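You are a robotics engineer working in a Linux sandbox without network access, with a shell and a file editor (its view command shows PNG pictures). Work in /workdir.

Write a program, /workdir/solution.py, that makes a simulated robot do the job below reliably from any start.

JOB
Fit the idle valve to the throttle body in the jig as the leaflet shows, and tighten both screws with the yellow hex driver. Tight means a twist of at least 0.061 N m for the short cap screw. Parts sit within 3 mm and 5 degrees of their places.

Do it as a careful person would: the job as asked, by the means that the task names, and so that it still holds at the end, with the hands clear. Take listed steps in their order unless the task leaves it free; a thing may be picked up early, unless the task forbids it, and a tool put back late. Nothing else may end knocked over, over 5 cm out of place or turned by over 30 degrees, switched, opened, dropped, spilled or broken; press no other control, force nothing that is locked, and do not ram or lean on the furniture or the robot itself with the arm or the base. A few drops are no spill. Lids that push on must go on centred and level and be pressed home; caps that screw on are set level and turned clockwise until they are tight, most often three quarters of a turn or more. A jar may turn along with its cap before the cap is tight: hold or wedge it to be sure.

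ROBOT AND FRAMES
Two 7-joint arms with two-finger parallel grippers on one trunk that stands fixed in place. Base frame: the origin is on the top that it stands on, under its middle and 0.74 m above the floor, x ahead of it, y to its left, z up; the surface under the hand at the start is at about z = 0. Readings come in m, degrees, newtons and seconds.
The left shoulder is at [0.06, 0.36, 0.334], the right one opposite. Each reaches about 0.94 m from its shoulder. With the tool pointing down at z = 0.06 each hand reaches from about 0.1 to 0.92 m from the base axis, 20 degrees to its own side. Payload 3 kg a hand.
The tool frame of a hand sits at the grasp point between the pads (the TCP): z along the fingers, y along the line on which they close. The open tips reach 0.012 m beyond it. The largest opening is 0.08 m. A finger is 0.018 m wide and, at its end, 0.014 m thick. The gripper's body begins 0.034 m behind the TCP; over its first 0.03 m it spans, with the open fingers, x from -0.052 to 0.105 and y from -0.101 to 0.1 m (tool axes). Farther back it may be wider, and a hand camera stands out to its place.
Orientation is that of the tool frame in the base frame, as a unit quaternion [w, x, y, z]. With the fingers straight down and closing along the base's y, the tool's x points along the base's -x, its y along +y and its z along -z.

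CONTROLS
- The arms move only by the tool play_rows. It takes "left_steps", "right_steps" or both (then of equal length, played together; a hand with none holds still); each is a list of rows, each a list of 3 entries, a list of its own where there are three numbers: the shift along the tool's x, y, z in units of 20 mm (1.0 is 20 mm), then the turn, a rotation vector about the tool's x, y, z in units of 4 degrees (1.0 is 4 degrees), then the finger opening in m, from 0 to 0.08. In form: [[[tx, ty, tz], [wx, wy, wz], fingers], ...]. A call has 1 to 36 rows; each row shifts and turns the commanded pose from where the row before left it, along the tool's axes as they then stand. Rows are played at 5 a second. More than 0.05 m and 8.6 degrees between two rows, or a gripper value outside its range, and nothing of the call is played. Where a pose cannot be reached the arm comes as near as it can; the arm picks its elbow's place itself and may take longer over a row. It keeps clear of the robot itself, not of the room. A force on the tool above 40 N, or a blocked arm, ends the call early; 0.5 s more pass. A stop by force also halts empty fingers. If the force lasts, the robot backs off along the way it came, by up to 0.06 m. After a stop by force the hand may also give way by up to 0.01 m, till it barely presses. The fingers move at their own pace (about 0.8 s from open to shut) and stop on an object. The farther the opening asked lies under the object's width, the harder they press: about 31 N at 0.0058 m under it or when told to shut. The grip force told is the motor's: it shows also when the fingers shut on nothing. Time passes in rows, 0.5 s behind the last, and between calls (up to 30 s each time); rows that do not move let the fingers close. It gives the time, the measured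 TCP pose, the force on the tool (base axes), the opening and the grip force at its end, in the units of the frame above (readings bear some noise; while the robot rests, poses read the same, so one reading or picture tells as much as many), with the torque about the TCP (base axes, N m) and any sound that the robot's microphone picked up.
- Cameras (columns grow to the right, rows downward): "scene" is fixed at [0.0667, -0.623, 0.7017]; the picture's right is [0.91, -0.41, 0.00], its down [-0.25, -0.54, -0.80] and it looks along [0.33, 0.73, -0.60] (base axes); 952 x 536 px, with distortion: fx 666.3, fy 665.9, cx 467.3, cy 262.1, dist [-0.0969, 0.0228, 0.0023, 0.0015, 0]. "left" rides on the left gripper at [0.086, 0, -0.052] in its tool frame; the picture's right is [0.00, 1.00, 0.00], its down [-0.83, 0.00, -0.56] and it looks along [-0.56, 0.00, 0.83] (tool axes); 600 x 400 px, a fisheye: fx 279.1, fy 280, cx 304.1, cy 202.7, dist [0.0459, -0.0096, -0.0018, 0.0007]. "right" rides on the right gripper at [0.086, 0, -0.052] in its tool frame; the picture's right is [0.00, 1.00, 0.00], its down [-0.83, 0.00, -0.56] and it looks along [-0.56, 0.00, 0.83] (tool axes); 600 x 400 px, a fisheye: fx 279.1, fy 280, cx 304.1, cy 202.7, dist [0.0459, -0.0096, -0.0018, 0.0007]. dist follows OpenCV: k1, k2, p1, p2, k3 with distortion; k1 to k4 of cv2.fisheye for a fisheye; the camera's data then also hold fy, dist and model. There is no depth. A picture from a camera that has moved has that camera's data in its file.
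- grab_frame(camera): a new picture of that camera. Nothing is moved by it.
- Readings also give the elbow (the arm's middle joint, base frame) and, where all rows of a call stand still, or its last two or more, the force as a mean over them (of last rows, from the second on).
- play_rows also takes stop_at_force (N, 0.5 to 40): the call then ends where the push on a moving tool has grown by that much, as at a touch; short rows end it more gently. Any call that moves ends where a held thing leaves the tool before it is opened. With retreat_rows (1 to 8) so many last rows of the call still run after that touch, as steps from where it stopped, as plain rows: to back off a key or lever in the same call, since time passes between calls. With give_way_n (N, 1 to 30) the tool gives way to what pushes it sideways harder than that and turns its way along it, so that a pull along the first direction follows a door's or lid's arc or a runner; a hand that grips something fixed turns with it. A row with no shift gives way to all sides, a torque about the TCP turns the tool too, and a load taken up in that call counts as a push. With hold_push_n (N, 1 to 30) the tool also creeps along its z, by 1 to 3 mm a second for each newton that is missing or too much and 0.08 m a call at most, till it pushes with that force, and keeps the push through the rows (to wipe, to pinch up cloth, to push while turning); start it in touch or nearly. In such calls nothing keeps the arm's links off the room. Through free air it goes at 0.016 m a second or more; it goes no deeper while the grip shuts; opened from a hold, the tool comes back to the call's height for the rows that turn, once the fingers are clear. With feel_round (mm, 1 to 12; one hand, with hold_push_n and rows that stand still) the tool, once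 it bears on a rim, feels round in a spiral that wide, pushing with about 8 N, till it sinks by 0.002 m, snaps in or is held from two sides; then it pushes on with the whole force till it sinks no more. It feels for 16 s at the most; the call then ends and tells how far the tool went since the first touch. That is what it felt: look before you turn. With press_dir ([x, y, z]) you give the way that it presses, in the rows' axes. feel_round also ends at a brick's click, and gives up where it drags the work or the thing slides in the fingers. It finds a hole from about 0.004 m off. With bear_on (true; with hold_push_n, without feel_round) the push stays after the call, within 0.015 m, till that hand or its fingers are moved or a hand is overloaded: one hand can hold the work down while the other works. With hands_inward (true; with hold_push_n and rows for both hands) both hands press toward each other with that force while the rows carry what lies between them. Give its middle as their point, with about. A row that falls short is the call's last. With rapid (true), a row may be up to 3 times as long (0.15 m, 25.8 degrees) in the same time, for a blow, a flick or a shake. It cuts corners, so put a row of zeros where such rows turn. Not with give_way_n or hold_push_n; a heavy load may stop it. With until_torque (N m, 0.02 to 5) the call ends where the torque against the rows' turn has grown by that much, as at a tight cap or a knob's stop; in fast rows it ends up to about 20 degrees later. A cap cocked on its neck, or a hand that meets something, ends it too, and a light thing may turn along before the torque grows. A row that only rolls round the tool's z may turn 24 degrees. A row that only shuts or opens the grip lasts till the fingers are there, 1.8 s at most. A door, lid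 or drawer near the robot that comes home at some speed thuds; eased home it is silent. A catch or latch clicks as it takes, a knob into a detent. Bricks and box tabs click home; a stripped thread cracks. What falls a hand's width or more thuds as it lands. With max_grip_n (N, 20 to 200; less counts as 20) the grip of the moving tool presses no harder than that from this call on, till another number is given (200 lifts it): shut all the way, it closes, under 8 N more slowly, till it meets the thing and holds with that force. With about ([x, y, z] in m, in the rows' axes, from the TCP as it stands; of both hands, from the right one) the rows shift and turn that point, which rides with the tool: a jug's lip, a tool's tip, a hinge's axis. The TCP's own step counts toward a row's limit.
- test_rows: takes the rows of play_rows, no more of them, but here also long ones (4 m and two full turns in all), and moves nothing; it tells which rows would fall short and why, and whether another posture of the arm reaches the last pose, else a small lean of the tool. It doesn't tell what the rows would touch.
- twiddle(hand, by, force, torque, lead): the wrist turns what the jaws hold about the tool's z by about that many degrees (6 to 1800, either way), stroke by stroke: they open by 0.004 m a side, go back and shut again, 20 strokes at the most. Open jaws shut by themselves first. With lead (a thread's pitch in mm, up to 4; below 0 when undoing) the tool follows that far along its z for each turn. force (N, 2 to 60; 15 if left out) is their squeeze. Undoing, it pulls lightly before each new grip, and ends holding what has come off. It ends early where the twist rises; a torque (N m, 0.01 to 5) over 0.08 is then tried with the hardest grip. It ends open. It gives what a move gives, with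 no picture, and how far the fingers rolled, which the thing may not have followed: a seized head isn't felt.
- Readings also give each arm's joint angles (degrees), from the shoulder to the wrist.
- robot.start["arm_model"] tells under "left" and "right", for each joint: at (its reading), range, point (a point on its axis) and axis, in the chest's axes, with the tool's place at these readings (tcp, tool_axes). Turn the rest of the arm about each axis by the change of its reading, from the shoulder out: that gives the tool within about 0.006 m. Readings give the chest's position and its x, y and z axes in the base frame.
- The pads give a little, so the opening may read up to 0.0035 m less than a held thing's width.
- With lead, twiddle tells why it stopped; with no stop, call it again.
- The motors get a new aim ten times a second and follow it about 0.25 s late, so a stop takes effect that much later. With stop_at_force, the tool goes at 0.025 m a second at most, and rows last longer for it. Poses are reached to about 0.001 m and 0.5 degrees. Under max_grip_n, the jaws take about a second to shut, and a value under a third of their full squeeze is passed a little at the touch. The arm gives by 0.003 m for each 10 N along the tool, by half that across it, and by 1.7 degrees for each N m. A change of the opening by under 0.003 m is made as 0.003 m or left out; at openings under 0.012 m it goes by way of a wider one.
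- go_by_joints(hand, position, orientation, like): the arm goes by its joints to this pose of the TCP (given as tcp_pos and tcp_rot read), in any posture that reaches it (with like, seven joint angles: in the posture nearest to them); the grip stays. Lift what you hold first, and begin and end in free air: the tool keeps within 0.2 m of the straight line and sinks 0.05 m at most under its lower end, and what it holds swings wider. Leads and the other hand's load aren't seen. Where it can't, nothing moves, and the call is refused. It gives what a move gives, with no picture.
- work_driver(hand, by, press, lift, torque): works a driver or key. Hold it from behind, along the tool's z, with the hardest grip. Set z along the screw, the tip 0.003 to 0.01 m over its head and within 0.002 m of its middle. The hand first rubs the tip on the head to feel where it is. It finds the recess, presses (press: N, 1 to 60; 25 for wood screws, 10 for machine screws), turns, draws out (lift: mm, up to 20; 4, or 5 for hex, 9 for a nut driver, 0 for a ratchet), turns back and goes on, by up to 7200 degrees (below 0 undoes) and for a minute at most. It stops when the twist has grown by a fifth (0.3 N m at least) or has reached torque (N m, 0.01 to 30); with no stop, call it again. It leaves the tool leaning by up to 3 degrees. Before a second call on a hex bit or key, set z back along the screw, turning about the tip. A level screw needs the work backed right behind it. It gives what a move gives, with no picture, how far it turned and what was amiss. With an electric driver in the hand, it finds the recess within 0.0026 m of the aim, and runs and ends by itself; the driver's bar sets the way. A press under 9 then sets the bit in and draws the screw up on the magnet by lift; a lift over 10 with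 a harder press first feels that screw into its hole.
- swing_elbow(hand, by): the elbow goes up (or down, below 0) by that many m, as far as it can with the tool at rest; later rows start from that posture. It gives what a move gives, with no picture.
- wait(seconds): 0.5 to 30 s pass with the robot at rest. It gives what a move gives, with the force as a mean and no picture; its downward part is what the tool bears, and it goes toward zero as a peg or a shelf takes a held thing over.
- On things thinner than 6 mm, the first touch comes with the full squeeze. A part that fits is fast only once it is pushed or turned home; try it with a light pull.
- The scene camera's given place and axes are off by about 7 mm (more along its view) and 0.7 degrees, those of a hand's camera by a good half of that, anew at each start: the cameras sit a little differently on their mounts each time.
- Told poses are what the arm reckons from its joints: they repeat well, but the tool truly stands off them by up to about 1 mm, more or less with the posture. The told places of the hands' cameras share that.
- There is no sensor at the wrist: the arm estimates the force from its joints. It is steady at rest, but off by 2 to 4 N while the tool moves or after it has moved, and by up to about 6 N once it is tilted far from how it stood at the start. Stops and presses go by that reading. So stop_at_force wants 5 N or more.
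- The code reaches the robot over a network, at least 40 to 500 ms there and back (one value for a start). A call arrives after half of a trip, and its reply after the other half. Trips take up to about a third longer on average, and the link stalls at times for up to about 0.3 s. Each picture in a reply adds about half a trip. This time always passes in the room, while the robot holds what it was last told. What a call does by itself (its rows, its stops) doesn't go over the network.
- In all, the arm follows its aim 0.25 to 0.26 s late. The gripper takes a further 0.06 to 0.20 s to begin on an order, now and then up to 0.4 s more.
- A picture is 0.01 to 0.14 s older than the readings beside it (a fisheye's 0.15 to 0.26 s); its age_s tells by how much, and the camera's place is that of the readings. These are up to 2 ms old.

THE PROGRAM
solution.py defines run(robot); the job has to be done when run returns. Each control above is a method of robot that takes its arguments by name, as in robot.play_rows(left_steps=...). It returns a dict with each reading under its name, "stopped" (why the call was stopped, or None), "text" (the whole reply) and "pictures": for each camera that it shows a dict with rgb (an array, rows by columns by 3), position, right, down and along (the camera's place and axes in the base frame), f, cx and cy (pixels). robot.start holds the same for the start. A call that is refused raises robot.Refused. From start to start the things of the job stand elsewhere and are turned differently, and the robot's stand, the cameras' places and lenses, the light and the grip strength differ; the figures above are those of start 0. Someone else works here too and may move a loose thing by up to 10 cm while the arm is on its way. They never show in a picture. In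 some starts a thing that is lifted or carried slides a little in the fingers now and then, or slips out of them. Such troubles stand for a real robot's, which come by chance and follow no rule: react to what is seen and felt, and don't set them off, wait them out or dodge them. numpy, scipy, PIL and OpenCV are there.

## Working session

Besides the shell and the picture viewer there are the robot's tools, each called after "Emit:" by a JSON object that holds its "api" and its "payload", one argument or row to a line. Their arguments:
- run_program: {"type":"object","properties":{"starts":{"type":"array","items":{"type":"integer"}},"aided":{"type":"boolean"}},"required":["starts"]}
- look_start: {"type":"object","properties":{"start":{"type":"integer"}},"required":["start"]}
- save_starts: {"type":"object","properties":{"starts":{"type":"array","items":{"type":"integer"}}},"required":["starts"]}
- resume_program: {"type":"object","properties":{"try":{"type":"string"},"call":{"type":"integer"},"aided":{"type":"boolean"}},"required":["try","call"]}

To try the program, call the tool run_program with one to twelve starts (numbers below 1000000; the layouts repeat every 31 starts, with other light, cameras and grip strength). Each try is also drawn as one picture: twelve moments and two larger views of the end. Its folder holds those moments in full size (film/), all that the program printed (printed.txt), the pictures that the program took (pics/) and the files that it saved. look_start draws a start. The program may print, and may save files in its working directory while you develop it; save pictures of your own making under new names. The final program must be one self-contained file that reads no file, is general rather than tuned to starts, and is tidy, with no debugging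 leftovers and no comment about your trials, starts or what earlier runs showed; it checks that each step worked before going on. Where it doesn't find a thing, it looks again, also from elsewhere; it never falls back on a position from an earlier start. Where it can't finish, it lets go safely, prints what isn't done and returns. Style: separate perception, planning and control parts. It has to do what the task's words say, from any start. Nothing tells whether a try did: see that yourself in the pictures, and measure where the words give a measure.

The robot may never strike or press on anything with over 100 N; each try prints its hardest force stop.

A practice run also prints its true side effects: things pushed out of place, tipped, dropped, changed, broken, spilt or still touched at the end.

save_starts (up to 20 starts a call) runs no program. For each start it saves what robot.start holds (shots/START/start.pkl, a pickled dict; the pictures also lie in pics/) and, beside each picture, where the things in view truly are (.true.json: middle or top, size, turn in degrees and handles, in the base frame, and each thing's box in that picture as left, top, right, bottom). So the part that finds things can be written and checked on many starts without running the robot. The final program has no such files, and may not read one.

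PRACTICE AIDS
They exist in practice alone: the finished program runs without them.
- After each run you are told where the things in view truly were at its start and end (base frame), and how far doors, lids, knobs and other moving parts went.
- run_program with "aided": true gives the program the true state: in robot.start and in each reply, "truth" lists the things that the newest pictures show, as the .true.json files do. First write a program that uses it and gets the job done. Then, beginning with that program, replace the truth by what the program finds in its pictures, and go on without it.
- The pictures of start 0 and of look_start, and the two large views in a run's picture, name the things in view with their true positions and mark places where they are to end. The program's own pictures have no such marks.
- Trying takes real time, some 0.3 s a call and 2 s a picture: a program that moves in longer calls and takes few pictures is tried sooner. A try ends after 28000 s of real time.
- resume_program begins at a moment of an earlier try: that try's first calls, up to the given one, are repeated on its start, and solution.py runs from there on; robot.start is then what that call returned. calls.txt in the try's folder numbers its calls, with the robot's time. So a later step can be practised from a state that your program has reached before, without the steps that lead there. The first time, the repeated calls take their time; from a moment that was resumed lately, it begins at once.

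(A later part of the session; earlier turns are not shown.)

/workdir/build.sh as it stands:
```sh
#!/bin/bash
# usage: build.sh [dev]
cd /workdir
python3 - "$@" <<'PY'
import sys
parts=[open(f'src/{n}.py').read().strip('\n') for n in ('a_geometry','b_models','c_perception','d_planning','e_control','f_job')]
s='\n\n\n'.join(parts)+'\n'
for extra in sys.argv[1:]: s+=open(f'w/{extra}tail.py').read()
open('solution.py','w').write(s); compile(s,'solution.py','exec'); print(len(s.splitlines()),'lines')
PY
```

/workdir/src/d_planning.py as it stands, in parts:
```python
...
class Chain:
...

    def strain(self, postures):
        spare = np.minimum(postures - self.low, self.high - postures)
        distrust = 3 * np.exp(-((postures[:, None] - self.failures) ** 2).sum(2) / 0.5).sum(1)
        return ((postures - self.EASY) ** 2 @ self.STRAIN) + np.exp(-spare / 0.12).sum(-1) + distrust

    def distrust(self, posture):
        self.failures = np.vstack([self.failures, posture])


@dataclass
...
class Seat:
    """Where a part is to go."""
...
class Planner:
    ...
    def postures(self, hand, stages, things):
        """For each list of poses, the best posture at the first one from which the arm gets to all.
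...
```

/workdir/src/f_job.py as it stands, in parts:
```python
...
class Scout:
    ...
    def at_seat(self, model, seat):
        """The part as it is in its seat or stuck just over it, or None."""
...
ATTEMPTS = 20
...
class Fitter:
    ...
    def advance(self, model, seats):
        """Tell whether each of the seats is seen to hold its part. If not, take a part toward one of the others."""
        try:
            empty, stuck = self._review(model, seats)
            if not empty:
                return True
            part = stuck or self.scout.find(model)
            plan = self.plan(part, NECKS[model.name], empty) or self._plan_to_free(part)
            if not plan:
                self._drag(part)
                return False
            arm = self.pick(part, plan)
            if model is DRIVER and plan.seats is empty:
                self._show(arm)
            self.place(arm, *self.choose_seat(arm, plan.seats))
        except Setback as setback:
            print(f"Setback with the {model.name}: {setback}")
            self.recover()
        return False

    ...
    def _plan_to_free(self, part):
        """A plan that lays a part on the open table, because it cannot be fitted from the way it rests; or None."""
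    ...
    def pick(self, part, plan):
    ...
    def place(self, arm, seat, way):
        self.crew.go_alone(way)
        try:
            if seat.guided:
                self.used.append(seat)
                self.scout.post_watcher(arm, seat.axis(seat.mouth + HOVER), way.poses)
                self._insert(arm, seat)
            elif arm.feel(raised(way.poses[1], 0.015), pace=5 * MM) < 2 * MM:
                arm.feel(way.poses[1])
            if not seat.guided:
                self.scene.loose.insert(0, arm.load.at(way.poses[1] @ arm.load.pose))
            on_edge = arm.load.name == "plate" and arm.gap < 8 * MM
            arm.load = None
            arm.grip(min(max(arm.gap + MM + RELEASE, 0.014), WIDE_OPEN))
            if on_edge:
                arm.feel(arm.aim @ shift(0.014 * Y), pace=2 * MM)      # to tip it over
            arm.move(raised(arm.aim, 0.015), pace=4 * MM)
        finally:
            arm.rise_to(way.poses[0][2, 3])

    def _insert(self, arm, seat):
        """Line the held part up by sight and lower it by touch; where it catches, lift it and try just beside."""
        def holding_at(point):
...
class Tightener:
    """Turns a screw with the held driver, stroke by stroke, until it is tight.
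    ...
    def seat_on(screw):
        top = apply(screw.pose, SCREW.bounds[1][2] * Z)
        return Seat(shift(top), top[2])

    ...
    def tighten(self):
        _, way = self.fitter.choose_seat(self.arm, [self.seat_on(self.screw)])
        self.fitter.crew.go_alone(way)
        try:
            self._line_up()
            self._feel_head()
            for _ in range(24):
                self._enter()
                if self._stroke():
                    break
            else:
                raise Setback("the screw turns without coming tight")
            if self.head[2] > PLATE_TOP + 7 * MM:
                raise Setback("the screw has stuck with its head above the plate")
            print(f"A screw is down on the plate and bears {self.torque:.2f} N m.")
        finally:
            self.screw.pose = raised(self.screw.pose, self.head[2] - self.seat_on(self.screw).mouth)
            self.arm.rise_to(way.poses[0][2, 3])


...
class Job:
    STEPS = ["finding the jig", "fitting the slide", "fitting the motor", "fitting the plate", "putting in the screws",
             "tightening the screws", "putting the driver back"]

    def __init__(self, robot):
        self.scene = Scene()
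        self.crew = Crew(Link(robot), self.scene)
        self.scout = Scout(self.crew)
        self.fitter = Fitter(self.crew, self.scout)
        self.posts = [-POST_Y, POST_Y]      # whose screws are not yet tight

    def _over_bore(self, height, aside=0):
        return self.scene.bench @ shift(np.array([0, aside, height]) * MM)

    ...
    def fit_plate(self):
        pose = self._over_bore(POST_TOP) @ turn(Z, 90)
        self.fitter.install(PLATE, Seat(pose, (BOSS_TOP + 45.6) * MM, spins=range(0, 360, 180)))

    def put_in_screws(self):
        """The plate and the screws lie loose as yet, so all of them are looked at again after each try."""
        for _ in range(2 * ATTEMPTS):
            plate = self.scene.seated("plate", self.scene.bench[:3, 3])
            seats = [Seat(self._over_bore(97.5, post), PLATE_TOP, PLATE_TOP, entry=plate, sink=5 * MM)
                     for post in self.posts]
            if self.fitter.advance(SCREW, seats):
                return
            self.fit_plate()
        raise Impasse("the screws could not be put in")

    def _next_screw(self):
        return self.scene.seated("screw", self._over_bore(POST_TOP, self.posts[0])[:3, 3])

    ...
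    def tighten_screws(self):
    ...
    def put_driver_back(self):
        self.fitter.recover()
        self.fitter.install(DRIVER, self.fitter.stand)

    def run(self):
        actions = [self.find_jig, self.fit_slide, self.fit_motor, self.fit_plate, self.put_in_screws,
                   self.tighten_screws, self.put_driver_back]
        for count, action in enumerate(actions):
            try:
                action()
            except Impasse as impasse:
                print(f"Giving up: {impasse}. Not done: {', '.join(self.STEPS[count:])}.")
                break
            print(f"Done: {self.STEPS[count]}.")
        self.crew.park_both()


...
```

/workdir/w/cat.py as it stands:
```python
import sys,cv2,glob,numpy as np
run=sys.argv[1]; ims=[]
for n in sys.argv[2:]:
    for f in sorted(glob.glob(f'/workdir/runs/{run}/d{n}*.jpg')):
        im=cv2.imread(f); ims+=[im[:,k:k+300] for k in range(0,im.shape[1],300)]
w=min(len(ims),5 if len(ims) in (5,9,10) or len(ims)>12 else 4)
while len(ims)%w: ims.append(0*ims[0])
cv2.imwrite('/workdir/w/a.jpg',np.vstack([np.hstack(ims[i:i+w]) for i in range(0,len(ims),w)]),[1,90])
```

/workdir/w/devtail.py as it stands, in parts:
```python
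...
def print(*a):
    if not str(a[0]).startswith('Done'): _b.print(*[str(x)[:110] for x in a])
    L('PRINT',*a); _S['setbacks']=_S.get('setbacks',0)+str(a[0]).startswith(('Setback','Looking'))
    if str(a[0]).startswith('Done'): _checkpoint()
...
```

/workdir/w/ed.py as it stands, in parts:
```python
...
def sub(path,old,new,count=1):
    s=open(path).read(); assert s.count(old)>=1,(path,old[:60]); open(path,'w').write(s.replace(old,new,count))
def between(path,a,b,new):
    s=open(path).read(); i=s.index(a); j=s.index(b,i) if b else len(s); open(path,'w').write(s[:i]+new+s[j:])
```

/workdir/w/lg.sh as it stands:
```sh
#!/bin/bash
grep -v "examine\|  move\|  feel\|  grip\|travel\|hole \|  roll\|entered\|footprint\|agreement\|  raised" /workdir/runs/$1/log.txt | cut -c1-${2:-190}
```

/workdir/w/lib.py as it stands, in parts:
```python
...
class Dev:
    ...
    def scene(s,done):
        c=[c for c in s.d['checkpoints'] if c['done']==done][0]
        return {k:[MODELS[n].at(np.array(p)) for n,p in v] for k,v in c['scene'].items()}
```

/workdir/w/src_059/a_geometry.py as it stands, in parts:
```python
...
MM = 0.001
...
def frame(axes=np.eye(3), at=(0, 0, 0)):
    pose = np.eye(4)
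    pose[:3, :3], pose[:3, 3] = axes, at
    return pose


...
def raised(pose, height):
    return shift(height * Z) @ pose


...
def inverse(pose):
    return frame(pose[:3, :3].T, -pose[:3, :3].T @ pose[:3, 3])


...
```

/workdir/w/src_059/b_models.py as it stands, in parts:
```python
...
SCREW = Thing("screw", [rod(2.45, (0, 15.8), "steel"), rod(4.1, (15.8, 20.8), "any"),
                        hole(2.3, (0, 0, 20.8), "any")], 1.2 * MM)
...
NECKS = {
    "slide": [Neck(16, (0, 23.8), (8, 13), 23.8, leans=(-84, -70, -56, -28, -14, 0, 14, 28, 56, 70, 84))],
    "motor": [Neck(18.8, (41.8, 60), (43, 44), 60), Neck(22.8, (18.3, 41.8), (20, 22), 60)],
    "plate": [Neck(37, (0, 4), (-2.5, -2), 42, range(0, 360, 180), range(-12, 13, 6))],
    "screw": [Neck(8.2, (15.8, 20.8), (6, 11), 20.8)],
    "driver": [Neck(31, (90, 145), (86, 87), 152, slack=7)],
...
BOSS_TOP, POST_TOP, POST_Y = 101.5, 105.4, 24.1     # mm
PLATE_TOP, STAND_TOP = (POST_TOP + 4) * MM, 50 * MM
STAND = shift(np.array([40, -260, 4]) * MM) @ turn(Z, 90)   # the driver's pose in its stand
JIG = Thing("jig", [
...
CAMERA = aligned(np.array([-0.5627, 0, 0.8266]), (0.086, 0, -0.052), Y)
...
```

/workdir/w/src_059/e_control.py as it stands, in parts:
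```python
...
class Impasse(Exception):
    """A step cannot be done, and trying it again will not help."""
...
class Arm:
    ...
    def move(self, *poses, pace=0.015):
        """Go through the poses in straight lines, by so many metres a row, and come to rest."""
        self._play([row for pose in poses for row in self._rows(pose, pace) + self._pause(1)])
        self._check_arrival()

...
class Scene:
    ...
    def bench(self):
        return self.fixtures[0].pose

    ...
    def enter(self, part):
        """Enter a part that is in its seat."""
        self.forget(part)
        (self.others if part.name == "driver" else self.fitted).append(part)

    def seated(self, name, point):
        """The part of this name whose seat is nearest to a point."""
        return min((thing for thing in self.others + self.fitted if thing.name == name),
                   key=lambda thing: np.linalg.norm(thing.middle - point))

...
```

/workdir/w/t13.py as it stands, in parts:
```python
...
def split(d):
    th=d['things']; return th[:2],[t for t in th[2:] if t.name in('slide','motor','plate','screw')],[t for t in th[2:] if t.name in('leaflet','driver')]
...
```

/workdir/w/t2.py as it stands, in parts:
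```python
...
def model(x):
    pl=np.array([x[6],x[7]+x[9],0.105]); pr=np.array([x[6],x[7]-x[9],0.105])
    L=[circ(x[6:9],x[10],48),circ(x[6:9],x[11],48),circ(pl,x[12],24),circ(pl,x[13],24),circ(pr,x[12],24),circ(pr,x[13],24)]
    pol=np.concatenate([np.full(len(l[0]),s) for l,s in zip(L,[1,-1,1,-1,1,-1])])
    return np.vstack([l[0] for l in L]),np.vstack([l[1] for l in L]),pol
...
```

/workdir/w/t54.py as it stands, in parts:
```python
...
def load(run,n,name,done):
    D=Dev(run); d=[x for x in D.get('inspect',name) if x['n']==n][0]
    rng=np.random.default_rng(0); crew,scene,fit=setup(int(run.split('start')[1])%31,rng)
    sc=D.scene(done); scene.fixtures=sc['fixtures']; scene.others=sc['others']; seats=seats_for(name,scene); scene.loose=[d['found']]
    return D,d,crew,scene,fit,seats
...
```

View /workdir/w/a.jpg

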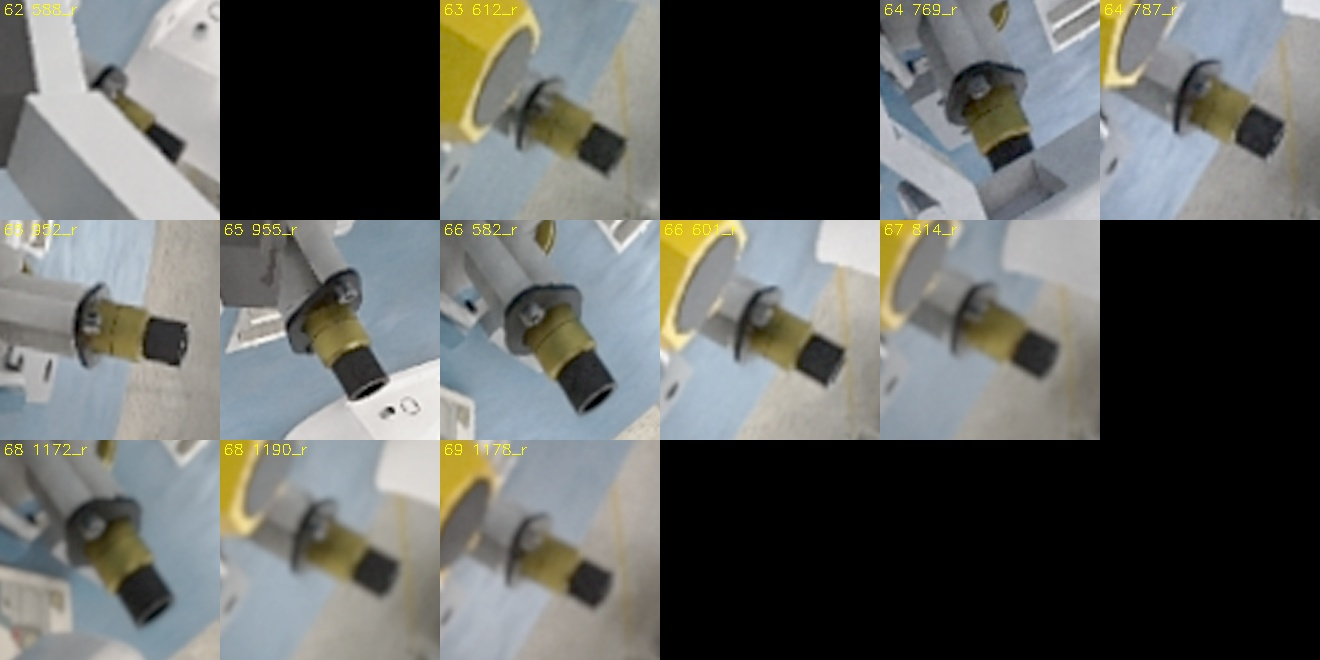

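```bash
cd /workdir/runs/059_start68 && awk '{printf "%s:%s:%s ",$1,int($2),substr($4,1,2)}' calls.txt | tr ' ' '\n' | sed -n '455,640p' | tr '\n' ' ' | sed 's/:[0-9]*:/:/g' | fold -w 220; echo; cd ../../w; python3 - <<'PY'
from mc import *
import json,glob,os
for f in sorted(glob.glob('/workdir/runs/059_start68/pics/*t.json'),key=lambda f:int(os.path.basename(f).split('_')[0])):
    n=int(os.path.basename(f).split('_')[0])
    if 470<n<900:
        j=json.load(open(f)); t=frame(np.column_stack([j['right'],j['down'],j['along']]),j['position'])@inverse(CAMERA)
        if t[2,3]<.075: print(os.path.basename(f)[:-5],t[:3,3].round(3),'z',t[:3,2].round(2),'x',t[:3,0].round(2))
PY
```

```text
455:go 456:go 457:go 458:go 459:go 460:go 461:go 462:pl 463:gr 464:pl 465:pl 466:pl 467:go 468:go 469:go 470:go 471:go 472:go 473:go 474:gr 475:go 476:gr 477:go 478:gr 479:go 480:gr 481:go 482:go 483:go 484:gr 485:go 486
:go 487:go 488:gr 489:pl 490:go 491:go 492:go 493:go 494:pl 495:gr 496:pl 497:pl 498:pl 499:go 500:go 501:go 502:go 503:go 504:go 505:go 506:gr 507:go 508:gr 509:go 510:gr 511:go 512:gr 513:go 514:go 515:go 516:gr 517:go
 518:go 519:go 520:gr 521:pl 522:go 523:go 524:go 525:go 526:pl 527:gr 528:pl 529:pl 530:pl 531:go 532:go 533:go 534:go 535:go 536:go 537:go 538:gr 539:go 540:gr 541:go 542:gr 543:go 544:gr 545:go 546:go 547:go 548:gr 54
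9:go 550:go 551:go 552:gr 553:pl 554:go 555:go 556:go 557:go 558:go 559:pl 560:gr 561:pl 562:pl 563:pl 564:go 565:go 566:go 567:go 568:go 569:go 570:go 571:gr 572:go 573:gr 574:go 575:gr 576:go 577:gr 578:go 579:go 580:g
o 581:gr 582:go 583:go 584:go 585:gr 586:pl 587:go 588:go 589:go 590:go 591:go 592:pl 593:gr 594:pl 595:pl 596:pl 597:go 598:go 599:go 600:go 601:go 602:go 603:go 604:gr 605:go 606:gr 607:go 608:gr 609:go 610:gr 611:go 6
12:go 613:go 614:gr 615:go 616:go 617:go 618:gr 619:pl 620:go 621:go 622:go 623:go 624:pl 625:gr 626:pl 627:pl 628:pl 629:pl 630:pl 631:pl 632:go 633:go 634:go 635:go 636:go 637:go 638:go 639:gr 640:go 
498_right [ 0.301 -0.54   0.046] z [ 0.09  0.68 -0.73] x [-0.08  0.73  0.67]
538_right [ 0.3   -0.541  0.046] z [ 0.09  0.68 -0.73] x [-0.08  0.74  0.67]
571_right [ 0.3   -0.54   0.045] z [ 0.09  0.68 -0.73] x [-0.08  0.74  0.67]
604_right [ 0.299 -0.541  0.046] z [ 0.09  0.68 -0.73] x [-0.08  0.73  0.67]
638_right [ 0.3   -0.541  0.046] z [ 0.09  0.68 -0.73] x [-0.08  0.74  0.67]
672_right [ 0.3   -0.541  0.045] z [ 0.09  0.68 -0.73] x [-0.08  0.74  0.67]
679_right [ 0.297 -0.417  0.057] z [ 0.24 -0.05 -0.97] x [ 0.95 -0.2   0.25]
708_right [ 0.3   -0.541  0.045] z [ 0.09  0.68 -0.73] x [-0.08  0.74  0.67]
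741_right [ 0.301 -0.541  0.045] z [ 0.09  0.68 -0.73] x [-0.08  0.73  0.68]
775_right [ 0.3   -0.541  0.045] z [ 0.09  0.68 -0.73] x [-0.08  0.74  0.67]
807_right [ 0.299 -0.541  0.046] z [ 0.09  0.68 -0.73] x [-0.08  0.74  0.67]
839_right [ 0.3   -0.541  0.045] z [ 0.09  0.68 -0.73] x [-0.08  0.74  0.67]
872_right [ 0.3   -0.541  0.046] z [ 0.09  0.68 -0.73] x [-0.08  0.74  0.67]
883_right [ 0.297 -0.416  0.054] z [ 0.25 -0.04 -0.97] x [ 0.95 -0.17  0.25]
```

```bash
cd /workdir && python3 - <<'PY'
exec(open('w/ed.py').read())
between(D,"    def strain(self","    def distrust(self",'''    def strain(self, postures):
        spare = np.minimum(postures - self.low, self.high - postures)
        return (postures - self.EASY) ** 2 @ self.STRAIN + np.exp(-spare / 0.12).sum(-1) + 3 * self.failed(postures)

    def failed(self, postures):
        """About how often each posture, or one like it, has led to nothing."""
        return np.exp(-((postures[..., None, :] - self.failures) ** 2).sum(-1) / 0.5).sum(-1)

''')
sub(F,'''            plan = self.plan(part, NECKS[model.name], empty) or self._plan_to_free(part)
''','''            plan = self.plan(part, NECKS[model.name], empty)
            if not plan or self.planner.chains[plan.pick.side].failed(plan.pick.posture) > 1.5:
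                plan = self._plan_to_free(part) or plan
''')
sub(F,'''            arm.move(raised(arm.aim, 0.015), pace=4 * MM)
        finally:''','''            arm.move(raised(arm.aim, 0.015), pace=4 * MM)
        except Setback:
            if arm.load:
                self.planner.chains[arm.side].distrust(way.posture)
            raise
        finally:''')
sub(F,'''"tightening the screws", "putting the driver back"]''','''"tightening the screws", "putting the driver back", "checking the screws"]''')
between(F,'''    def put_in_screws(self):''','''    def _next_screw(self):''','''    def _screw_seat(self, post):
        plate = self.scene.seated("plate", self.scene.bench[:3, 3])
        return Seat(self._over_bore(97.5, post), PLATE_TOP, PLATE_TOP, entry=plate, sink=5 * MM)

    def put_in_screws(self):
        """The plate and the screws lie loose as yet, so all of them are looked at again after each try."""
        for _ in range(2 * ATTEMPTS):
            if self.fitter.advance(SCREW, [self._screw_seat(post) for post in self.posts]):
                return
            self.fit_plate()
        raise Impasse("the screws could not be put in")

''')
sub(F,'''    def run(self):
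''','''    def _seen_down(self, post):
        for _ in range(2):
            with contextlib.suppress(Setback):
                screw = self.scout.at_seat(SCREW, self._screw_seat(post))
                if screw:
                    self.scene.enter(screw)
                    gap = Tightener.seat_on(screw).mouth - HEAD_HEIGHT - PLATE_TOP
                    if gap < 2 * MM:
                        print(f"A screw's head is seen on the plate, to within {abs(gap) / MM:.1f} mm.")
                        return True
        return False

    def check_screws(self):
        """Look whether both heads are down on the plate, and go over a screw whose head is not."""
        for rounds_left in (2, 1, 0):
            self.posts = [post for post in (-POST_Y, POST_Y) if not self._seen_down(post)]
            if not self.posts:
                return
            if rounds_left:
                self.put_in_screws()
                self.tighten_screws()
                self.put_driver_back()
        raise Impasse("a screw was not seen to be down")

    def run(self):
''')
sub(F,"self.tighten_screws, self.put_driver_back]","self.tighten_screws, self.put_driver_back, self.check_screws]")
sub(F,"if self.head[2] > PLATE_TOP + 7 * MM:","if self.head[2] > PLATE_TOP + HEAD_HEIGHT + 2 * MM:")
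sub(F,'''print(f"A screw is down on the plate and bears''','''print(f"A screw is tight: it bears''')
sub(M,"PLATE_TOP, STAND_TOP = (POST_TOP + 4) * MM, 50 * MM\n","PLATE_TOP, STAND_TOP, HEAD_HEIGHT = (POST_TOP + 4) * MM, 50 * MM, 5 * MM\n")
PY
awk 'length>120 {print FILENAME":"FNR": "$0}' src/*.py; sed -n '/^def find_seated/,$p' src/c_perception.py; grep -n "steps\|done" w/devtail.py | cut -c1-160 | tail -4; python3 w/mkresume.py 047_start43 7 | tail -1;  python3 w/mkresume.py 047_start35 7 | tail -1; python3 w/mkresume.py 047_start31 7 | tail -1
```

```text
def find_seated(part, heights, views, fixtures, fitted, screens):
    """Where a part truly is that should be in its seat, or between two heights over it, and its likeness."""
    register(views, fixtures, fitted, screens + [part])
    shifts = grid(np.arange(-2, 3) * MM, np.arange(-2, 3) * MM, np.arange(*heights, MM))
    spins = np.array(SPINS.get(part.name, [0]))
    part = best_match([part.at(part.pose @ turn(Z, spin)) for spin in spins], views,
                      fixtures + fitted + screens, shifts,
                      (np.abs(spins) / 300, np.linalg.norm(shifts, axis=1) / 0.1))[0]
    register(views, fixtures, fitted, screens, [Slack([part], 1.5, (1.5, 1.5, 4))])
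    return part, likeness(part, views, fixtures + fitted + screens)[0]
15:    j=_S['job']; _S['done']=_S.get('done',0)+1
16:    _S.setdefault('checkpoints',[]).append(dict(n=_S['n'],done=_S['done'],mounts={k:v.tolist() for k,v in j.scout.mounts.items()},scene={k:[(t.name,t.pose.to
117:        L('END',_tb.format_exc()[-1500:]); _b.print('steps',_S.get('done'),'calls',_S['n'],'pics',_S['pic'],'t %.0f real %.0f'%(job.crew.link.readings['t'],
resume at call 603
resume at call 487
resume at call 523
```

```bash
cd /workdir && python3 w/mkresume.py 047_start35 7 487 '-1,1' && ./build.sh dev resume
```

```text
resume at call 487
2688 lines
```

Emit:
{"api": "resume_program", "payload": {
  "try": "047_start35",
  "call": 487
}}

```text
start 35: the program ran to its end; ended at 993 s after 19 calls; force stops 0; side effects: none; picture: runs/060_start35/film.png
truly, at the start (base frame, m): valve slide middle [0.141, -0.079, 0.012], turned -89.0 degrees; stepper motor middle [0.234, -0.129, 0.03], turned -142.0 degrees; retaining plate middle [0.24, 0.025, 0.016], turned -90.0 degrees; short cap screw middle [0.161, -0.213, 0.003], turned 119.0 degrees; short cap screw middle [0.198, -0.068, 0.003], turned 153.0 degrees; small hex driver middle [0.35, -0.435, 0.08], turned -90.0 degrees; idle valve leaflet middle [0.519, -0.114, 0.133], turned -88.0 degrees
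truly, at the end (base frame, m): stepper motor middle [0.31, -0.175, 0.117], turned -113.0 degrees; retaining plate middle [0.31, -0.175, 0.107], turned -90.0 degrees; short cap screw middle [0.31, -0.151, 0.104], turned 11.0 degrees; short cap screw middle [0.31, -0.199, 0.104], turned -136.0 degrees; small hex driver middle [0.35, -0.435, 0.08], turned -88.0 degrees
A screw's head is seen on the plate, to within 0.9 mm.
A screw's head is seen on the plate, to within 0.5 mm.
steps 8 calls 506 pics 6 t 993 real 804
```

```bash
cd /workdir && w/lg.sh 060_start35 170 | tail -12; python3 w/cat.py 060_start35 0
```

```text
[c487 t0 r778] PRINT Done: fitting the plate.
[c487 t0 r778] PRINT Done: putting in the screws.
[c487 t0 r778] PRINT Done: tightening the screws.
[c495 t975 r789] seated driver like 0.69 at [  39.32 -259.77    4.75] ax[ 0.2 -0.2 57.3] x91 1.2s
[c495 t975 r789] PRINT Done: putting the driver back.
[c499 t981 r795] seated screw like 0.72 at [ -0.09 -23.93  93.18] ax[ 0.1 -0.1 57.3] x-0 0.6s
[c499 t981 r795] PRINT A screw's head is seen on the plate, to within 0.9 mm.
[c503 t986 r801] seated screw like 0.69 at [-0.01 23.99 93.56] ax[ 0.3  0.1 57.3] x-0 0.6s
[c503 t986 r801] PRINT A screw's head is seen on the plate, to within 0.5 mm.
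[c503 t986 r801] PRINT Done: checking the screws.
[c506 t993 r804] END NoneType: None
```

View /workdir/w/a.jpg

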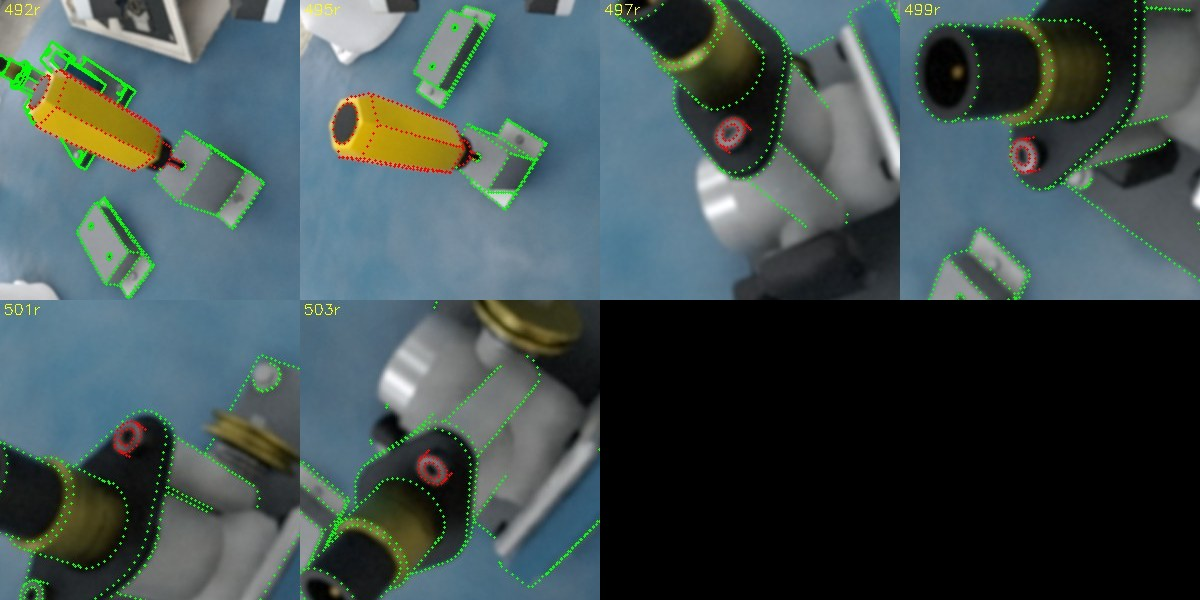

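```bash
cd /workdir && ./build.sh && cp solution.py w/final_061.py && cp -r src w/src_061 && grep -c "_LOG\|pickle" solution.py
```

```text
2552 lines
0
```

Emit:
{"api": "run_program", "payload": {
  "starts": [70,72,73,74,75,79,80,81,82,84,85,87]
}}

```text
start 70: the program ran to its end; ended at 2108 s after 959 calls; force stops 0; side effects: none; picture: runs/061_start70/film.png
truly, at the start (base frame, m): valve slide middle [0.435, 0.154, 0.012], turned -145.0 degrees; stepper motor middle [0.152, 0.007, 0.03], turned 122.0 degrees; retaining plate middle [0.29, 0.225, 0.016], turned -90.0 degrees; short cap screw middle [0.311, -0.219, 0.005], turned 48.0 degrees; short cap screw middle [0.322, -0.139, 0.003], turned -177.0 degrees; small hex driver middle [0.4, -0.235, 0.08], turned -90.0 degrees; idle valve leaflet middle [0.661, -0.025, 0.133], turned -89.0 degrees
truly, at the end (base frame, m): stepper motor middle [0.36, 0.025, 0.117], turned 112.0 degrees; retaining plate middle [0.36, 0.025, 0.107], turned -90.0 degrees; short cap screw middle [0.36, 0.049, 0.104], turned -179.0 degrees
Done: finding the jig.
Setback with the slide: it slipped out of the fingers
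Looking for the slide again.
Moving the slide to the open table first.
Setback with the slide: it slipped out of the fingers
Looking for the slide again.
Moving the slide to the open table first.
Done: fitting the slide.
Done: fitting the motor.
Done: fitting the plate.
Moving the screw to the open table first.
Setback with the screw: it slipped out of the fingers
Moving the screw to the open table first.
Setback with the screw: the screw is no longer there
Looking for the screw again.
Moving the screw to the open table first.
Looking for the screw again.
Moving the screw to the open table first.
Setback with the screw: it slipped out of the fingers
Looking for the screw again.
Done: putting in the screws.
A screw is tight: it bears 0.31 N m.
A screw is tight: it bears 0.40 N m.
Done: tightening the screws.
Done: putting the driver back.
A screw's head is seen on the plate, to within 0.1 mm.
A screw's head is seen on the plate, to within 0.0 mm.
Done: checking the screws.

start 72: the program ran to its end; ended at 1873 s after 702 calls; force stops 0; side effects: none; picture: runs/061_start72/film.png
truly, at the start (base frame, m): valve slide middle [0.266, -0.182, 0.012], turned -178.0 degrees; stepper motor middle [0.312, 0.083, 0.03], turned -28.0 degrees; retaining plate middle [0.292, -0.03, 0.016], turned -84.0 degrees; short cap screw middle [0.323, -0.33, 0.003], turned -95.0 degrees; short cap screw middle [0.372, -0.394, 0.003], turned 59.0 degrees; small hex driver middle [0.4, -0.485, 0.08], turned -90.0 degrees; idle valve leaflet middle [0.625, -0.285, 0.133], turned -84.0 degrees
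truly, at the end (base frame, m): stepper motor middle [0.36, -0.224, 0.117], turned -117.0 degrees; retaining plate middle [0.28, -0.04, 0.012], turned -172.0 degrees; short cap screw middle [0.323, -0.33, 0.003], turned -95.0 degrees; short cap screw middle [0.372, -0.394, 0.003], turned 59.0 degrees; small hex driver middle [0.4, -0.485, 0.08], turned -90.0 degrees
Done: finding the jig.
Done: fitting the slide.
Done: fitting the motor.
Setback with the plate: it slipped out of the fingers
Looking for the plate again.
Setback with the plate: the plate was not found
Looking for the plate again.
Setback with the plate: the plate was not found
Looking for the plate again.
Setback with the plate: the plate was not found
Looking for the plate again.
Setback with the plate: the plate was not found
Looking for the plate again.
Setback with the plate: the plate was not found
Looking for the plate again.
Setback with the plate: the plate was not found
Looking for the plate again.
Giving up: the plate was not found. Not done: fitting the plate, putting in the screws, tightening the screws, putting the driver back, checking the screws.

start 73: the program ran to its end; ended at 1496 s after 680 calls; force stops 0; side effects: none; picture: runs/061_start73/film.png
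truly, at the start (base frame, m): valve slide middle [0.256, 0.166, 0.012], turned -160.0 degrees; stepper motor middle [0.327, -0.114, 0.013], turned 5.0 degrees; retaining plate middle [0.29, 0.225, 0.016], turned -90.0 degrees; short cap screw middle [0.184, 0.041, 0.003], turned 166.0 degrees; short cap screw middle [0.164, -0.19, 0.003], turned 139.0 degrees; idle valve leaflet middle [0.562, -0.071, 0.133], turned -97.0 degrees; small hex driver middle [0.4, -0.235, 0.08], turned -90.0 degrees
truly, at the end (base frame, m): stepper motor middle [0.36, 0.025, 0.117], turned 53.0 degrees; retaining plate middle [0.36, 0.025, 0.107], turned -90.0 degrees
Done: finding the jig.
Done: fitting the slide.
Moving the motor to the open table first.
Done: fitting the motor.
Done: fitting the plate.
Setback with the screw: it slipped out of the fingers
Looking for the screw again.
Done: putting in the screws.
Setback with the driver: it slipped out of the fingers
A screw is tight: it bears 0.65 N m.
A screw is tight: it bears 0.45 N m.
Done: tightening the screws.
Done: putting the driver back.
A screw's head is seen on the plate, to within 0.5 mm.
A screw's head is seen on the plate, to within 0.4 mm.
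Done: checking the screws.

start 74: the program ran to its end; ended at 1189 s after 527 calls; force stops 0; side effects: none; picture: runs/061_start74/film.png
truly, at the start (base frame, m): valve slide middle [0.191, -0.138, 0.012], turned 8.0 degrees; stepper motor middle [0.389, -0.325, 0.03], turned 11.0 degrees; retaining plate middle [0.29, -0.025, 0.016], turned -90.0 degrees; short cap screw middle [0.33, -0.528, 0.003], turned -164.0 degrees; short cap screw middle [0.245, -0.259, 0.003], turned 136.0 degrees; small hex driver middle [0.4, -0.485, 0.08], turned -90.0 degrees; idle valve leaflet middle [0.598, -0.146, 0.133], turned -73.0 degrees
truly, at the end (base frame, m): stepper motor middle [0.36, -0.225, 0.117], turned 41.0 degrees; retaining plate middle [0.36, -0.225, 0.107], turned -90.0 degrees; small hex driver middle [0.401, -0.486, 0.08], turned -89.0 degrees
Done: finding the jig.
Done: fitting the slide.
Done: fitting the motor.
Done: fitting the plate.
Moving the screw to the open table first.
Done: putting in the screws.
A screw is tight: it bears 0.40 N m.
A screw is tight: it bears 0.43 N m.
Done: tightening the screws.
Done: putting the driver back.
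A screw's head is seen on the plate, to within 0.6 mm.
A screw's head is seen on the plate, to within 0.5 mm.
Done: checking the screws.

start 75: the program ran to its end; ended at 1053 s after 527 calls; force stops 0; side effects: none; picture: runs/061_start75/film.png
truly, at the start (base frame, m): valve slide middle [0.389, -0.046, 0.012], turned 93.0 degrees; stepper motor middle [0.397, 0.128, 0.03], turned 75.0 degrees; retaining plate middle [0.24, 0.175, 0.016], turned -90.0 degrees; short cap screw middle [0.337, -0.171, 0.003], turned -21.0 degrees; short cap screw middle [0.177, 0.068, 0.003], turned -45.0 degrees; idle valve leaflet middle [0.577, -0.096, 0.133], turned -85.0 degrees; small hex driver middle [0.35, -0.285, 0.08], turned -90.0 degrees
truly, at the end (base frame, m): stepper motor middle [0.31, -0.025, 0.117], turned 61.0 degrees; retaining plate middle [0.31, -0.025, 0.107], turned -89.0 degrees; short cap screw middle [0.31, -0.049, 0.104], turned -131.0 degrees
Done: finding the jig.
Looking for the slide again.
Done: fitting the slide.
Done: fitting the motor.
Done: fitting the plate.
Done: putting in the screws.
A screw is tight: it bears 0.65 N m.
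A screw is tight: it bears 0.49 N m.
Done: tightening the screws.
Done: putting the driver back.
A screw's head is seen on the plate, to within 0.4 mm.
A screw's head is seen on the plate, to within 0.4 mm.
Done: checking the screws.

start 79: the program ran to its end; ended at 1768 s after 789 calls; force stops 0; side effects: none; picture: runs/061_start79/film.png
truly, at the start (base frame, m): valve slide middle [0.233, 0.246, 0.012], turned 86.0 degrees; stepper motor middle [0.112, -0.09, 0.03], turned 46.0 degrees; retaining plate middle [0.24, 0.175, 0.016], turned -90.0 degrees; short cap screw middle [0.386, -0.056, 0.003], turned 110.0 degrees; short cap screw middle [0.358, -0.163, 0.003], turned 101.0 degrees; idle valve leaflet middle [0.567, 0.062, 0.133], turned -102.0 degrees; small hex driver middle [0.35, -0.285, 0.08], turned -90.0 degrees
truly, at the end (base frame, m): stepper motor middle [0.31, -0.025, 0.117], turned 48.0 degrees; retaining plate middle [0.31, -0.025, 0.107], turned -91.0 degrees; short cap screw middle [0.31, -0.001, 0.104], turned -112.0 degrees; short cap screw middle [0.31, -0.049, 0.104], turned 108.0 degrees
Done: finding the jig.
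Done: fitting the slide.
Done: fitting the motor.
Setback with the plate: it slipped out of the fingers
Looking for the plate again.
Moving the plate to the open table first.
Setback with the plate: it slipped out of the fingers
Looking for the plate again.
Done: fitting the plate.
Moving the screw to the open table first.
Setback with the screw: the screw is no longer there
Moving the screw to the open table first.
Looking for the screw again.
Moving the screw to the open table first.
Done: putting in the screws.
A screw is tight: it bears 0.44 N m.
A screw is tight: it bears 0.46 N m.
Done: tightening the screws.
Done: putting the driver back.
A screw's head is seen on the plate, to within 0.5 mm.
A screw's head is seen on the plate, to within 0.3 mm.
Done: checking the screws.

start 80: the program ran to its end; ended at 4436 s after 2214 calls; force stops 0; side effects: idle screw2 on the floor; picture: runs/061_start80/film.png
truly, at the start (base frame, m): valve slide middle [0.229, 0.13, 0.012], turned -56.0 degrees; stepper motor middle [0.285, 0.047, 0.03], turned 52.0 degrees; retaining plate middle [0.291, 0.223, 0.016], turned -90.0 degrees; short cap screw middle [0.484, 0.083, 0.003], turned -102.0 degrees; short cap screw middle [0.202, -0.109, 0.003], turned -157.0 degrees; small hex driver middle [0.4, -0.235, 0.08], turned -90.0 degrees; idle valve leaflet middle [0.616, 0.049, 0.133], turned -92.0 degrees
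truly, at the end (base frame, m): valve slide middle [0.36, 0.025, 0.082], turned -97.0 degrees; stepper motor middle [0.346, 0.146, 0.013], turned -40.0 degrees; retaining plate middle [0.36, 0.026, 0.107], turned 90.0 degrees; short cap screw middle [0.36, 0.049, 0.108], turned 49.0 degrees
ith the screw: the fingers met something on their way down
Moving the screw to the open table first.
Setback with the screw: the fingers met something on their way down
Moving the screw to the open table first.
Setback with the screw: the screw is no longer there
Looking for the screw again.
Moving the screw to the open table first.
Setback with the screw: the screw is no longer there
Looking for the screw again.
Moving the screw to the open table first.
Setback with the screw: the fingers met something on their way down
Moving the screw to the open table first.
Setback with the screw: the fingers met something on their way down
Setback with the screw: the screw is no longer there
Looking for the screw again.
Setback with the screw: the screw is no longer there
Looking for the screw again.
Moving the screw to the open table first.
Setback with the screw: the fingers met something on their way down
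Moving the screw to the open table first.
Setback with the screw: the fingers met something on their way down
Moving the screw to the open table first.
Setback with the screw: the fingers met something on their way down
Moving the screw to the open table first.
Setback with the screw: the screw is no longer there
Looking for the screw again.
Moving the screw to the open table first.
Setback with the screw: the fingers met something on their way down
Moving the screw to the open table first.
Setback with the screw: the screw is no longer there
Looking for the screw again.
Moving the screw to the open table first.
Setback with the screw: the fingers met something on their way down
Moving the screw to the open table first.
Setback with the screw: the fingers met something on their way down
Moving the screw to the open table first.
Setback with the screw: the fingers met something on their way down
Moving the screw to the open table first.
Setback with the screw: the screw is no longer there
Looking for the screw again.
Setback with the screw: the fingers met something on their way down
Moving the screw to the open table first.
Setback with the screw: the screw is no longer there
Looking for the screw again.
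Moving the screw to the open table first.
Setback with the screw: the fingers met something on their way down
Moving the screw to the open table first.
Setback with the screw: the fingers met something on their way down
Giving up: the screws could not be put in. Not done: putting in the screws, tightening the screws, putting the driver back, checking the screws.

start 81: the program ran to its end; ended at 2417 s after 1218 calls; force stops 0; side effects: none; picture: runs/061_start81/film.png
truly, at the start (base frame, m): valve slide middle [0.413, 0.15, 0.012], turned 55.0 degrees; stepper motor middle [0.29, 0.315, 0.03], turned 59.0 degrees; retaining plate middle [0.29, 0.225, 0.016], turned -90.0 degrees; short cap screw middle [0.366, -0.359, 0.003], turned -177.0 degrees; short cap screw middle [0.349, 0.107, 0.014], turned -166.0 degrees; idle valve leaflet middle [0.601, -0.093, 0.133], turned -84.0 degrees; small hex driver middle [0.4, -0.235, 0.08], turned -90.0 degrees
truly, at the end (base frame, m): stepper motor middle [0.36, 0.025, 0.117], turned 31.0 degrees; retaining plate middle [0.36, 0.025, 0.107], turned -90.0 degrees; short cap screw middle [0.36, 0.001, 0.104], turned 71.0 degrees
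Done: finding the jig.
Done: fitting the slide.
Done: fitting the motor.
Done: fitting the plate.
Setback with the screw: it slipped out of the fingers
Moving the screw to the open table first.
Setback with the screw: the fingers closed to 0.0 mm
Moving the screw to the open table first.
Looking for the screw again.
Done: putting in the screws.
A screw is tight: it bears 0.34 N m.
A screw is tight: it bears 0.67 N m.
Done: tightening the screws.
Setback in putting it down: it slipped out of the fingers
Looking for the driver again.
Moving the driver to the open table first.
Setback with the driver: it slipped out of the fingers
Looking for the driver again.
Moving the driver to the open table first.
Moving the driver to the open table first.
Moving the driver to the open table first.
Moving the driver to the open table first.
Moving the driver to the open table first.
Moving the driver to the open table first.
Moving the driver to the open table first.
Moving the driver to the open table first.
Moving the driver to the open table first.
Setback with the driver: it slipped out of the fingers
Looking for the driver again.
Done: putting the driver back.
A screw's head is seen on the plate, to within 0.5 mm.
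A screw's head is seen on the plate, to within 0.3 mm.
Done: checking the screws.

start 82: the program ran to its end; ended at 3838 s after 2110 calls; force stops 6, the hardest at 49 N; side effects: none; picture: runs/061_start82/film.png
truly, at the start (base frame, m): valve slide middle [0.429, 0.261, 0.012], turned -35.0 degrees; stepper motor middle [0.243, -0.114, 0.03], turned -81.0 degrees; retaining plate middle [0.287, 0.121, 0.016], turned -98.0 degrees; short cap screw middle [0.441, -0.107, 0.003], turned -71.0 degrees; short cap screw middle [0.306, -0.179, 0.003], turned 93.0 degrees; small hex driver middle [0.4, -0.335, 0.08], turned -90.0 degrees; idle valve leaflet middle [0.612, -0.197, 0.133], turned -89.0 degrees
truly, at the end (base frame, m): stepper motor middle [0.36, -0.075, 0.117], turned -68.0 degrees; retaining plate middle [0.36, -0.075, 0.107], turned -90.0 degrees; short cap screw middle [0.36, -0.099, 0.104], turned 60.0 degrees
Done: finding the jig.
Setback with the slide: it slipped out of the fingers
Looking for the slide again.
Setback with the slide: it slipped out of the fingers
Looking for the slide again.
Done: fitting the slide.
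Done: fitting the motor.
Setback with the plate: it slipped out of the fingers
Looking for the plate again.
Moving the plate to the open table first.
Setback with the plate: it slipped out of the fingers
Looking for the plate again.
Moving the plate to the open table first.
Setback with the plate: it slipped out of the fingers
Looking for the plate again.
Moving the plate to the open table first.
Setback with the plate: the fingers closed to 0.0 mm
Moving the plate to the open table first.
Done: fitting the plate.
Moving the screw to the open table first.
Done: putting in the screws.
A screw is tight: it bears 0.45 N m.
A screw is tight: it bears 0.66 N m.
Setback with the driver: stopped in row 3 (right hand): the force on the tool passed its limit at 44 N (the readings are from after the stop); the commanded pose is now the measured one
Setback in putting it down: it did not go in
Looking for the driver again.
Moving the driver to the open table first.
Setback with the driver: it slipped out of the fingers
Looking for the driver again.
Setback with the driver: it did not go in
Setback in putting it down: it did not go in
Setback in putting it down: it did not go in
A screw is tight: it bears 0.77 N m.
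Setback with the driver: stopped in row 4 (right hand): the force on the tool passed its limit at 41 N (the readings are from after the stop); the commanded pose is now the measured one
Setback in putting it down: stopped (right hand): the force on the tool passed its limit at 49 N (the readings are from after the stop); the commanded pose is now the measured one
Looking for the driver again.
Looking for the driver again.
Moving the driver to the open table first.
A screw is tight: it bears 0.72 N m.
Setback with the driver: stopped in row 4 (right hand): the force on the tool passed its limit at 44 N (the readings are from after the stop); the commanded pose is now the measured one
Setback in putting it down: it slipped out of the fingers
Looking for the driver again.
Moving the driver to the open table first.
A screw is tight: it bears 0.67 N m.
Done: tightening the screws.
Done: putting the driver back.
A screw's head is seen on the plate, to within 0.4 mm.
A screw's head is seen on the plate, to within 0.2 mm.
Done: checking the screws.

start 84: the program ran to its end; ended at 1196 s after 588 calls; force stops 0; side effects: none; picture: runs/061_start84/film.png
truly, at the start (base frame, m): valve slide middle [0.464, 0.081, 0.012], turned 45.0 degrees; stepper motor middle [0.239, 0.003, 0.03], turned 129.0 degrees; retaining plate middle [0.29, 0.125, 0.016], turned -90.0 degrees; short cap screw middle [0.412, 0.043, 0.003], turned 70.0 degrees; short cap screw middle [0.268, -0.169, 0.003], turned 59.0 degrees; idle valve leaflet middle [0.641, -0.173, 0.133], turned -101.0 degrees; small hex driver middle [0.4, -0.335, 0.08], turned -90.0 degrees
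truly, at the end (base frame, m): stepper motor middle [0.36, -0.075, 0.117], turned 116.0 degrees; retaining plate middle [0.361, -0.075, 0.107], turned -90.0 degrees; short cap screw middle [0.36, -0.051, 0.104], turned 51.0 degrees
Done: finding the jig.
Done: fitting the slide.
Done: fitting the motor.
Done: fitting the plate.
Moving the screw to the open table first.
Moving the screw to the open table first.
Done: putting in the screws.
A screw is tight: it bears 0.38 N m.
A screw is tight: it bears 0.26 N m.
Done: tightening the screws.
Done: putting the driver back.
A screw's head is seen on the plate, to within 0.6 mm.
A screw's head is seen on the plate, to within 0.3 mm.
Done: checking the screws.

start 85: the program ran to its end; ended at 1263 s after 538 calls; force stops 0; side effects: none; picture: runs/061_start85/film.png
truly, at the start (base frame, m): valve slide middle [0.287, 0.087, 0.012], turned -49.0 degrees; stepper motor middle [0.461, 0.142, 0.03], turned 156.0 degrees; retaining plate middle [0.29, 0.025, 0.016], turned -90.0 degrees; short cap screw middle [0.263, -0.059, 0.003], turned 79.0 degrees; short cap screw middle [0.26, -0.16, 0.003], turned -86.0 degrees; idle valve leaflet middle [0.553, -0.233, 0.133], turned -86.0 degrees; small hex driver middle [0.4, -0.435, 0.08], turned -90.0 degrees
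truly, at the end (base frame, m): stepper motor middle [0.36, -0.175, 0.117], turned -156.0 degrees; retaining plate middle [0.36, -0.175, 0.107], turned -90.0 degrees; small hex driver middle [0.399, -0.436, 0.08], turned -90.0 degrees
Done: finding the jig.
Done: fitting the slide.
Setback with the motor: it slipped out of the fingers
Looking for the motor again.
Done: fitting the motor.
Done: fitting the plate.
Done: putting in the screws.
A screw is tight: it bears 0.42 N m.
A screw is tight: it bears 0.50 N m.
Done: tightening the screws.
Done: putting the driver back.
A screw's head is seen on the plate, to within 0.9 mm.
A screw's head is seen on the plate, to within 0.5 mm.
Done: checking the screws.

start 87: the program ran to its end; ended at 1773 s after 772 calls; force stops 0; side effects: none; picture: runs/061_start87/film.png
truly, at the start (base frame, m): valve slide middle [0.353, -0.135, 0.024], turned -21.0 degrees; stepper motor middle [0.373, 0.27, 0.03], turned -47.0 degrees; retaining plate middle [0.288, 0.119, 0.016], turned -97.0 degrees; short cap screw middle [0.429, 0.031, 0.003], turned -136.0 degrees; short cap screw middle [0.432, -0.011, 0.003], turned 10.0 degrees; idle valve leaflet middle [0.583, 0.033, 0.133], turned -87.0 degrees; small hex driver middle [0.4, -0.335, 0.08], turned -90.0 degrees
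truly, at the end (base frame, m): stepper motor middle [0.36, -0.075, 0.117], turned -14.0 degrees; retaining plate middle [0.36, -0.075, 0.107], turned -91.0 degrees; short cap screw middle [0.36, -0.051, 0.104], turned -128.0 degrees; short cap screw middle [0.36, -0.099, 0.104], turned -90.0 degrees
Done: finding the jig.
Moving the slide to the open table first.
Done: fitting the slide.
Setback with the motor: it slipped out of the fingers
Looking for the motor again.
Moving the motor to the open table first.
Done: fitting the motor.
Done: fitting the plate.
Moving the screw to the open table first.
Moving the screw to the open table first.
Done: putting in the screws.
Setback with the driver: it slipped out of the fingers
A screw is tight: it bears 0.66 N m.
A screw is tight: it bears 0.37 N m.
Done: tightening the screws.
Done: putting the driver back.
A screw's head is seen on the plate, to within 0.5 mm.
A screw's head is seen on the plate, to within 0.2 mm.
Done: checking the screws.
```

```bash
cd /workdir; head -40 runs/061_start80/printed.txt | cut -c1-150; wc -l runs/061_start80/printed.txt
```

```text
Done: finding the jig.
Done: fitting the slide.
Looking for the motor again.
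Done: fitting the motor.
Done: fitting the plate.
Looking for the plate again.
Moving the screw to the open table first.
The screw is not home in its seat.
Setback with the screw: no hand gets at it
Looking for the screw again.
Moving the screw to the open table first.
Setback with the screw: the screw is no longer there
Looking for the screw again.
Moving the screw to the open table first.
Setback with the screw: the fingers met something on their way down
Moving the screw to the open table first.
Setback with the screw: the fingers met something on their way down
Moving the screw to the open table first.
Setback with the screw: the fingers met something on their way down
Moving the screw to the open table first.
Setback with the screw: the screw is no longer there
Looking for the screw again.
Moving the screw to the open table first.
Setback with the screw: the screw is no longer there
Looking for the screw again.
Moving the screw to the open table first.
Setback with the screw: the fingers met something on their way down
Moving the screw to the open table first.
Setback with the screw: the fingers met something on their way down
Moving the screw to the open table first.
Setback with the screw: the fingers met something on their way down
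Moving the screw to the open table first.
Setback with the screw: the screw is no longer there
Looking for the screw again.
Moving the screw to the open table first.
Setback with the screw: the screw is no longer there
Looking for the screw again.
Setback with the screw: the fingers met something on their way down
Setback with the screw: the screw is no longer there
Looking for the screw again.
92 runs/061_start80/printed.txt
```

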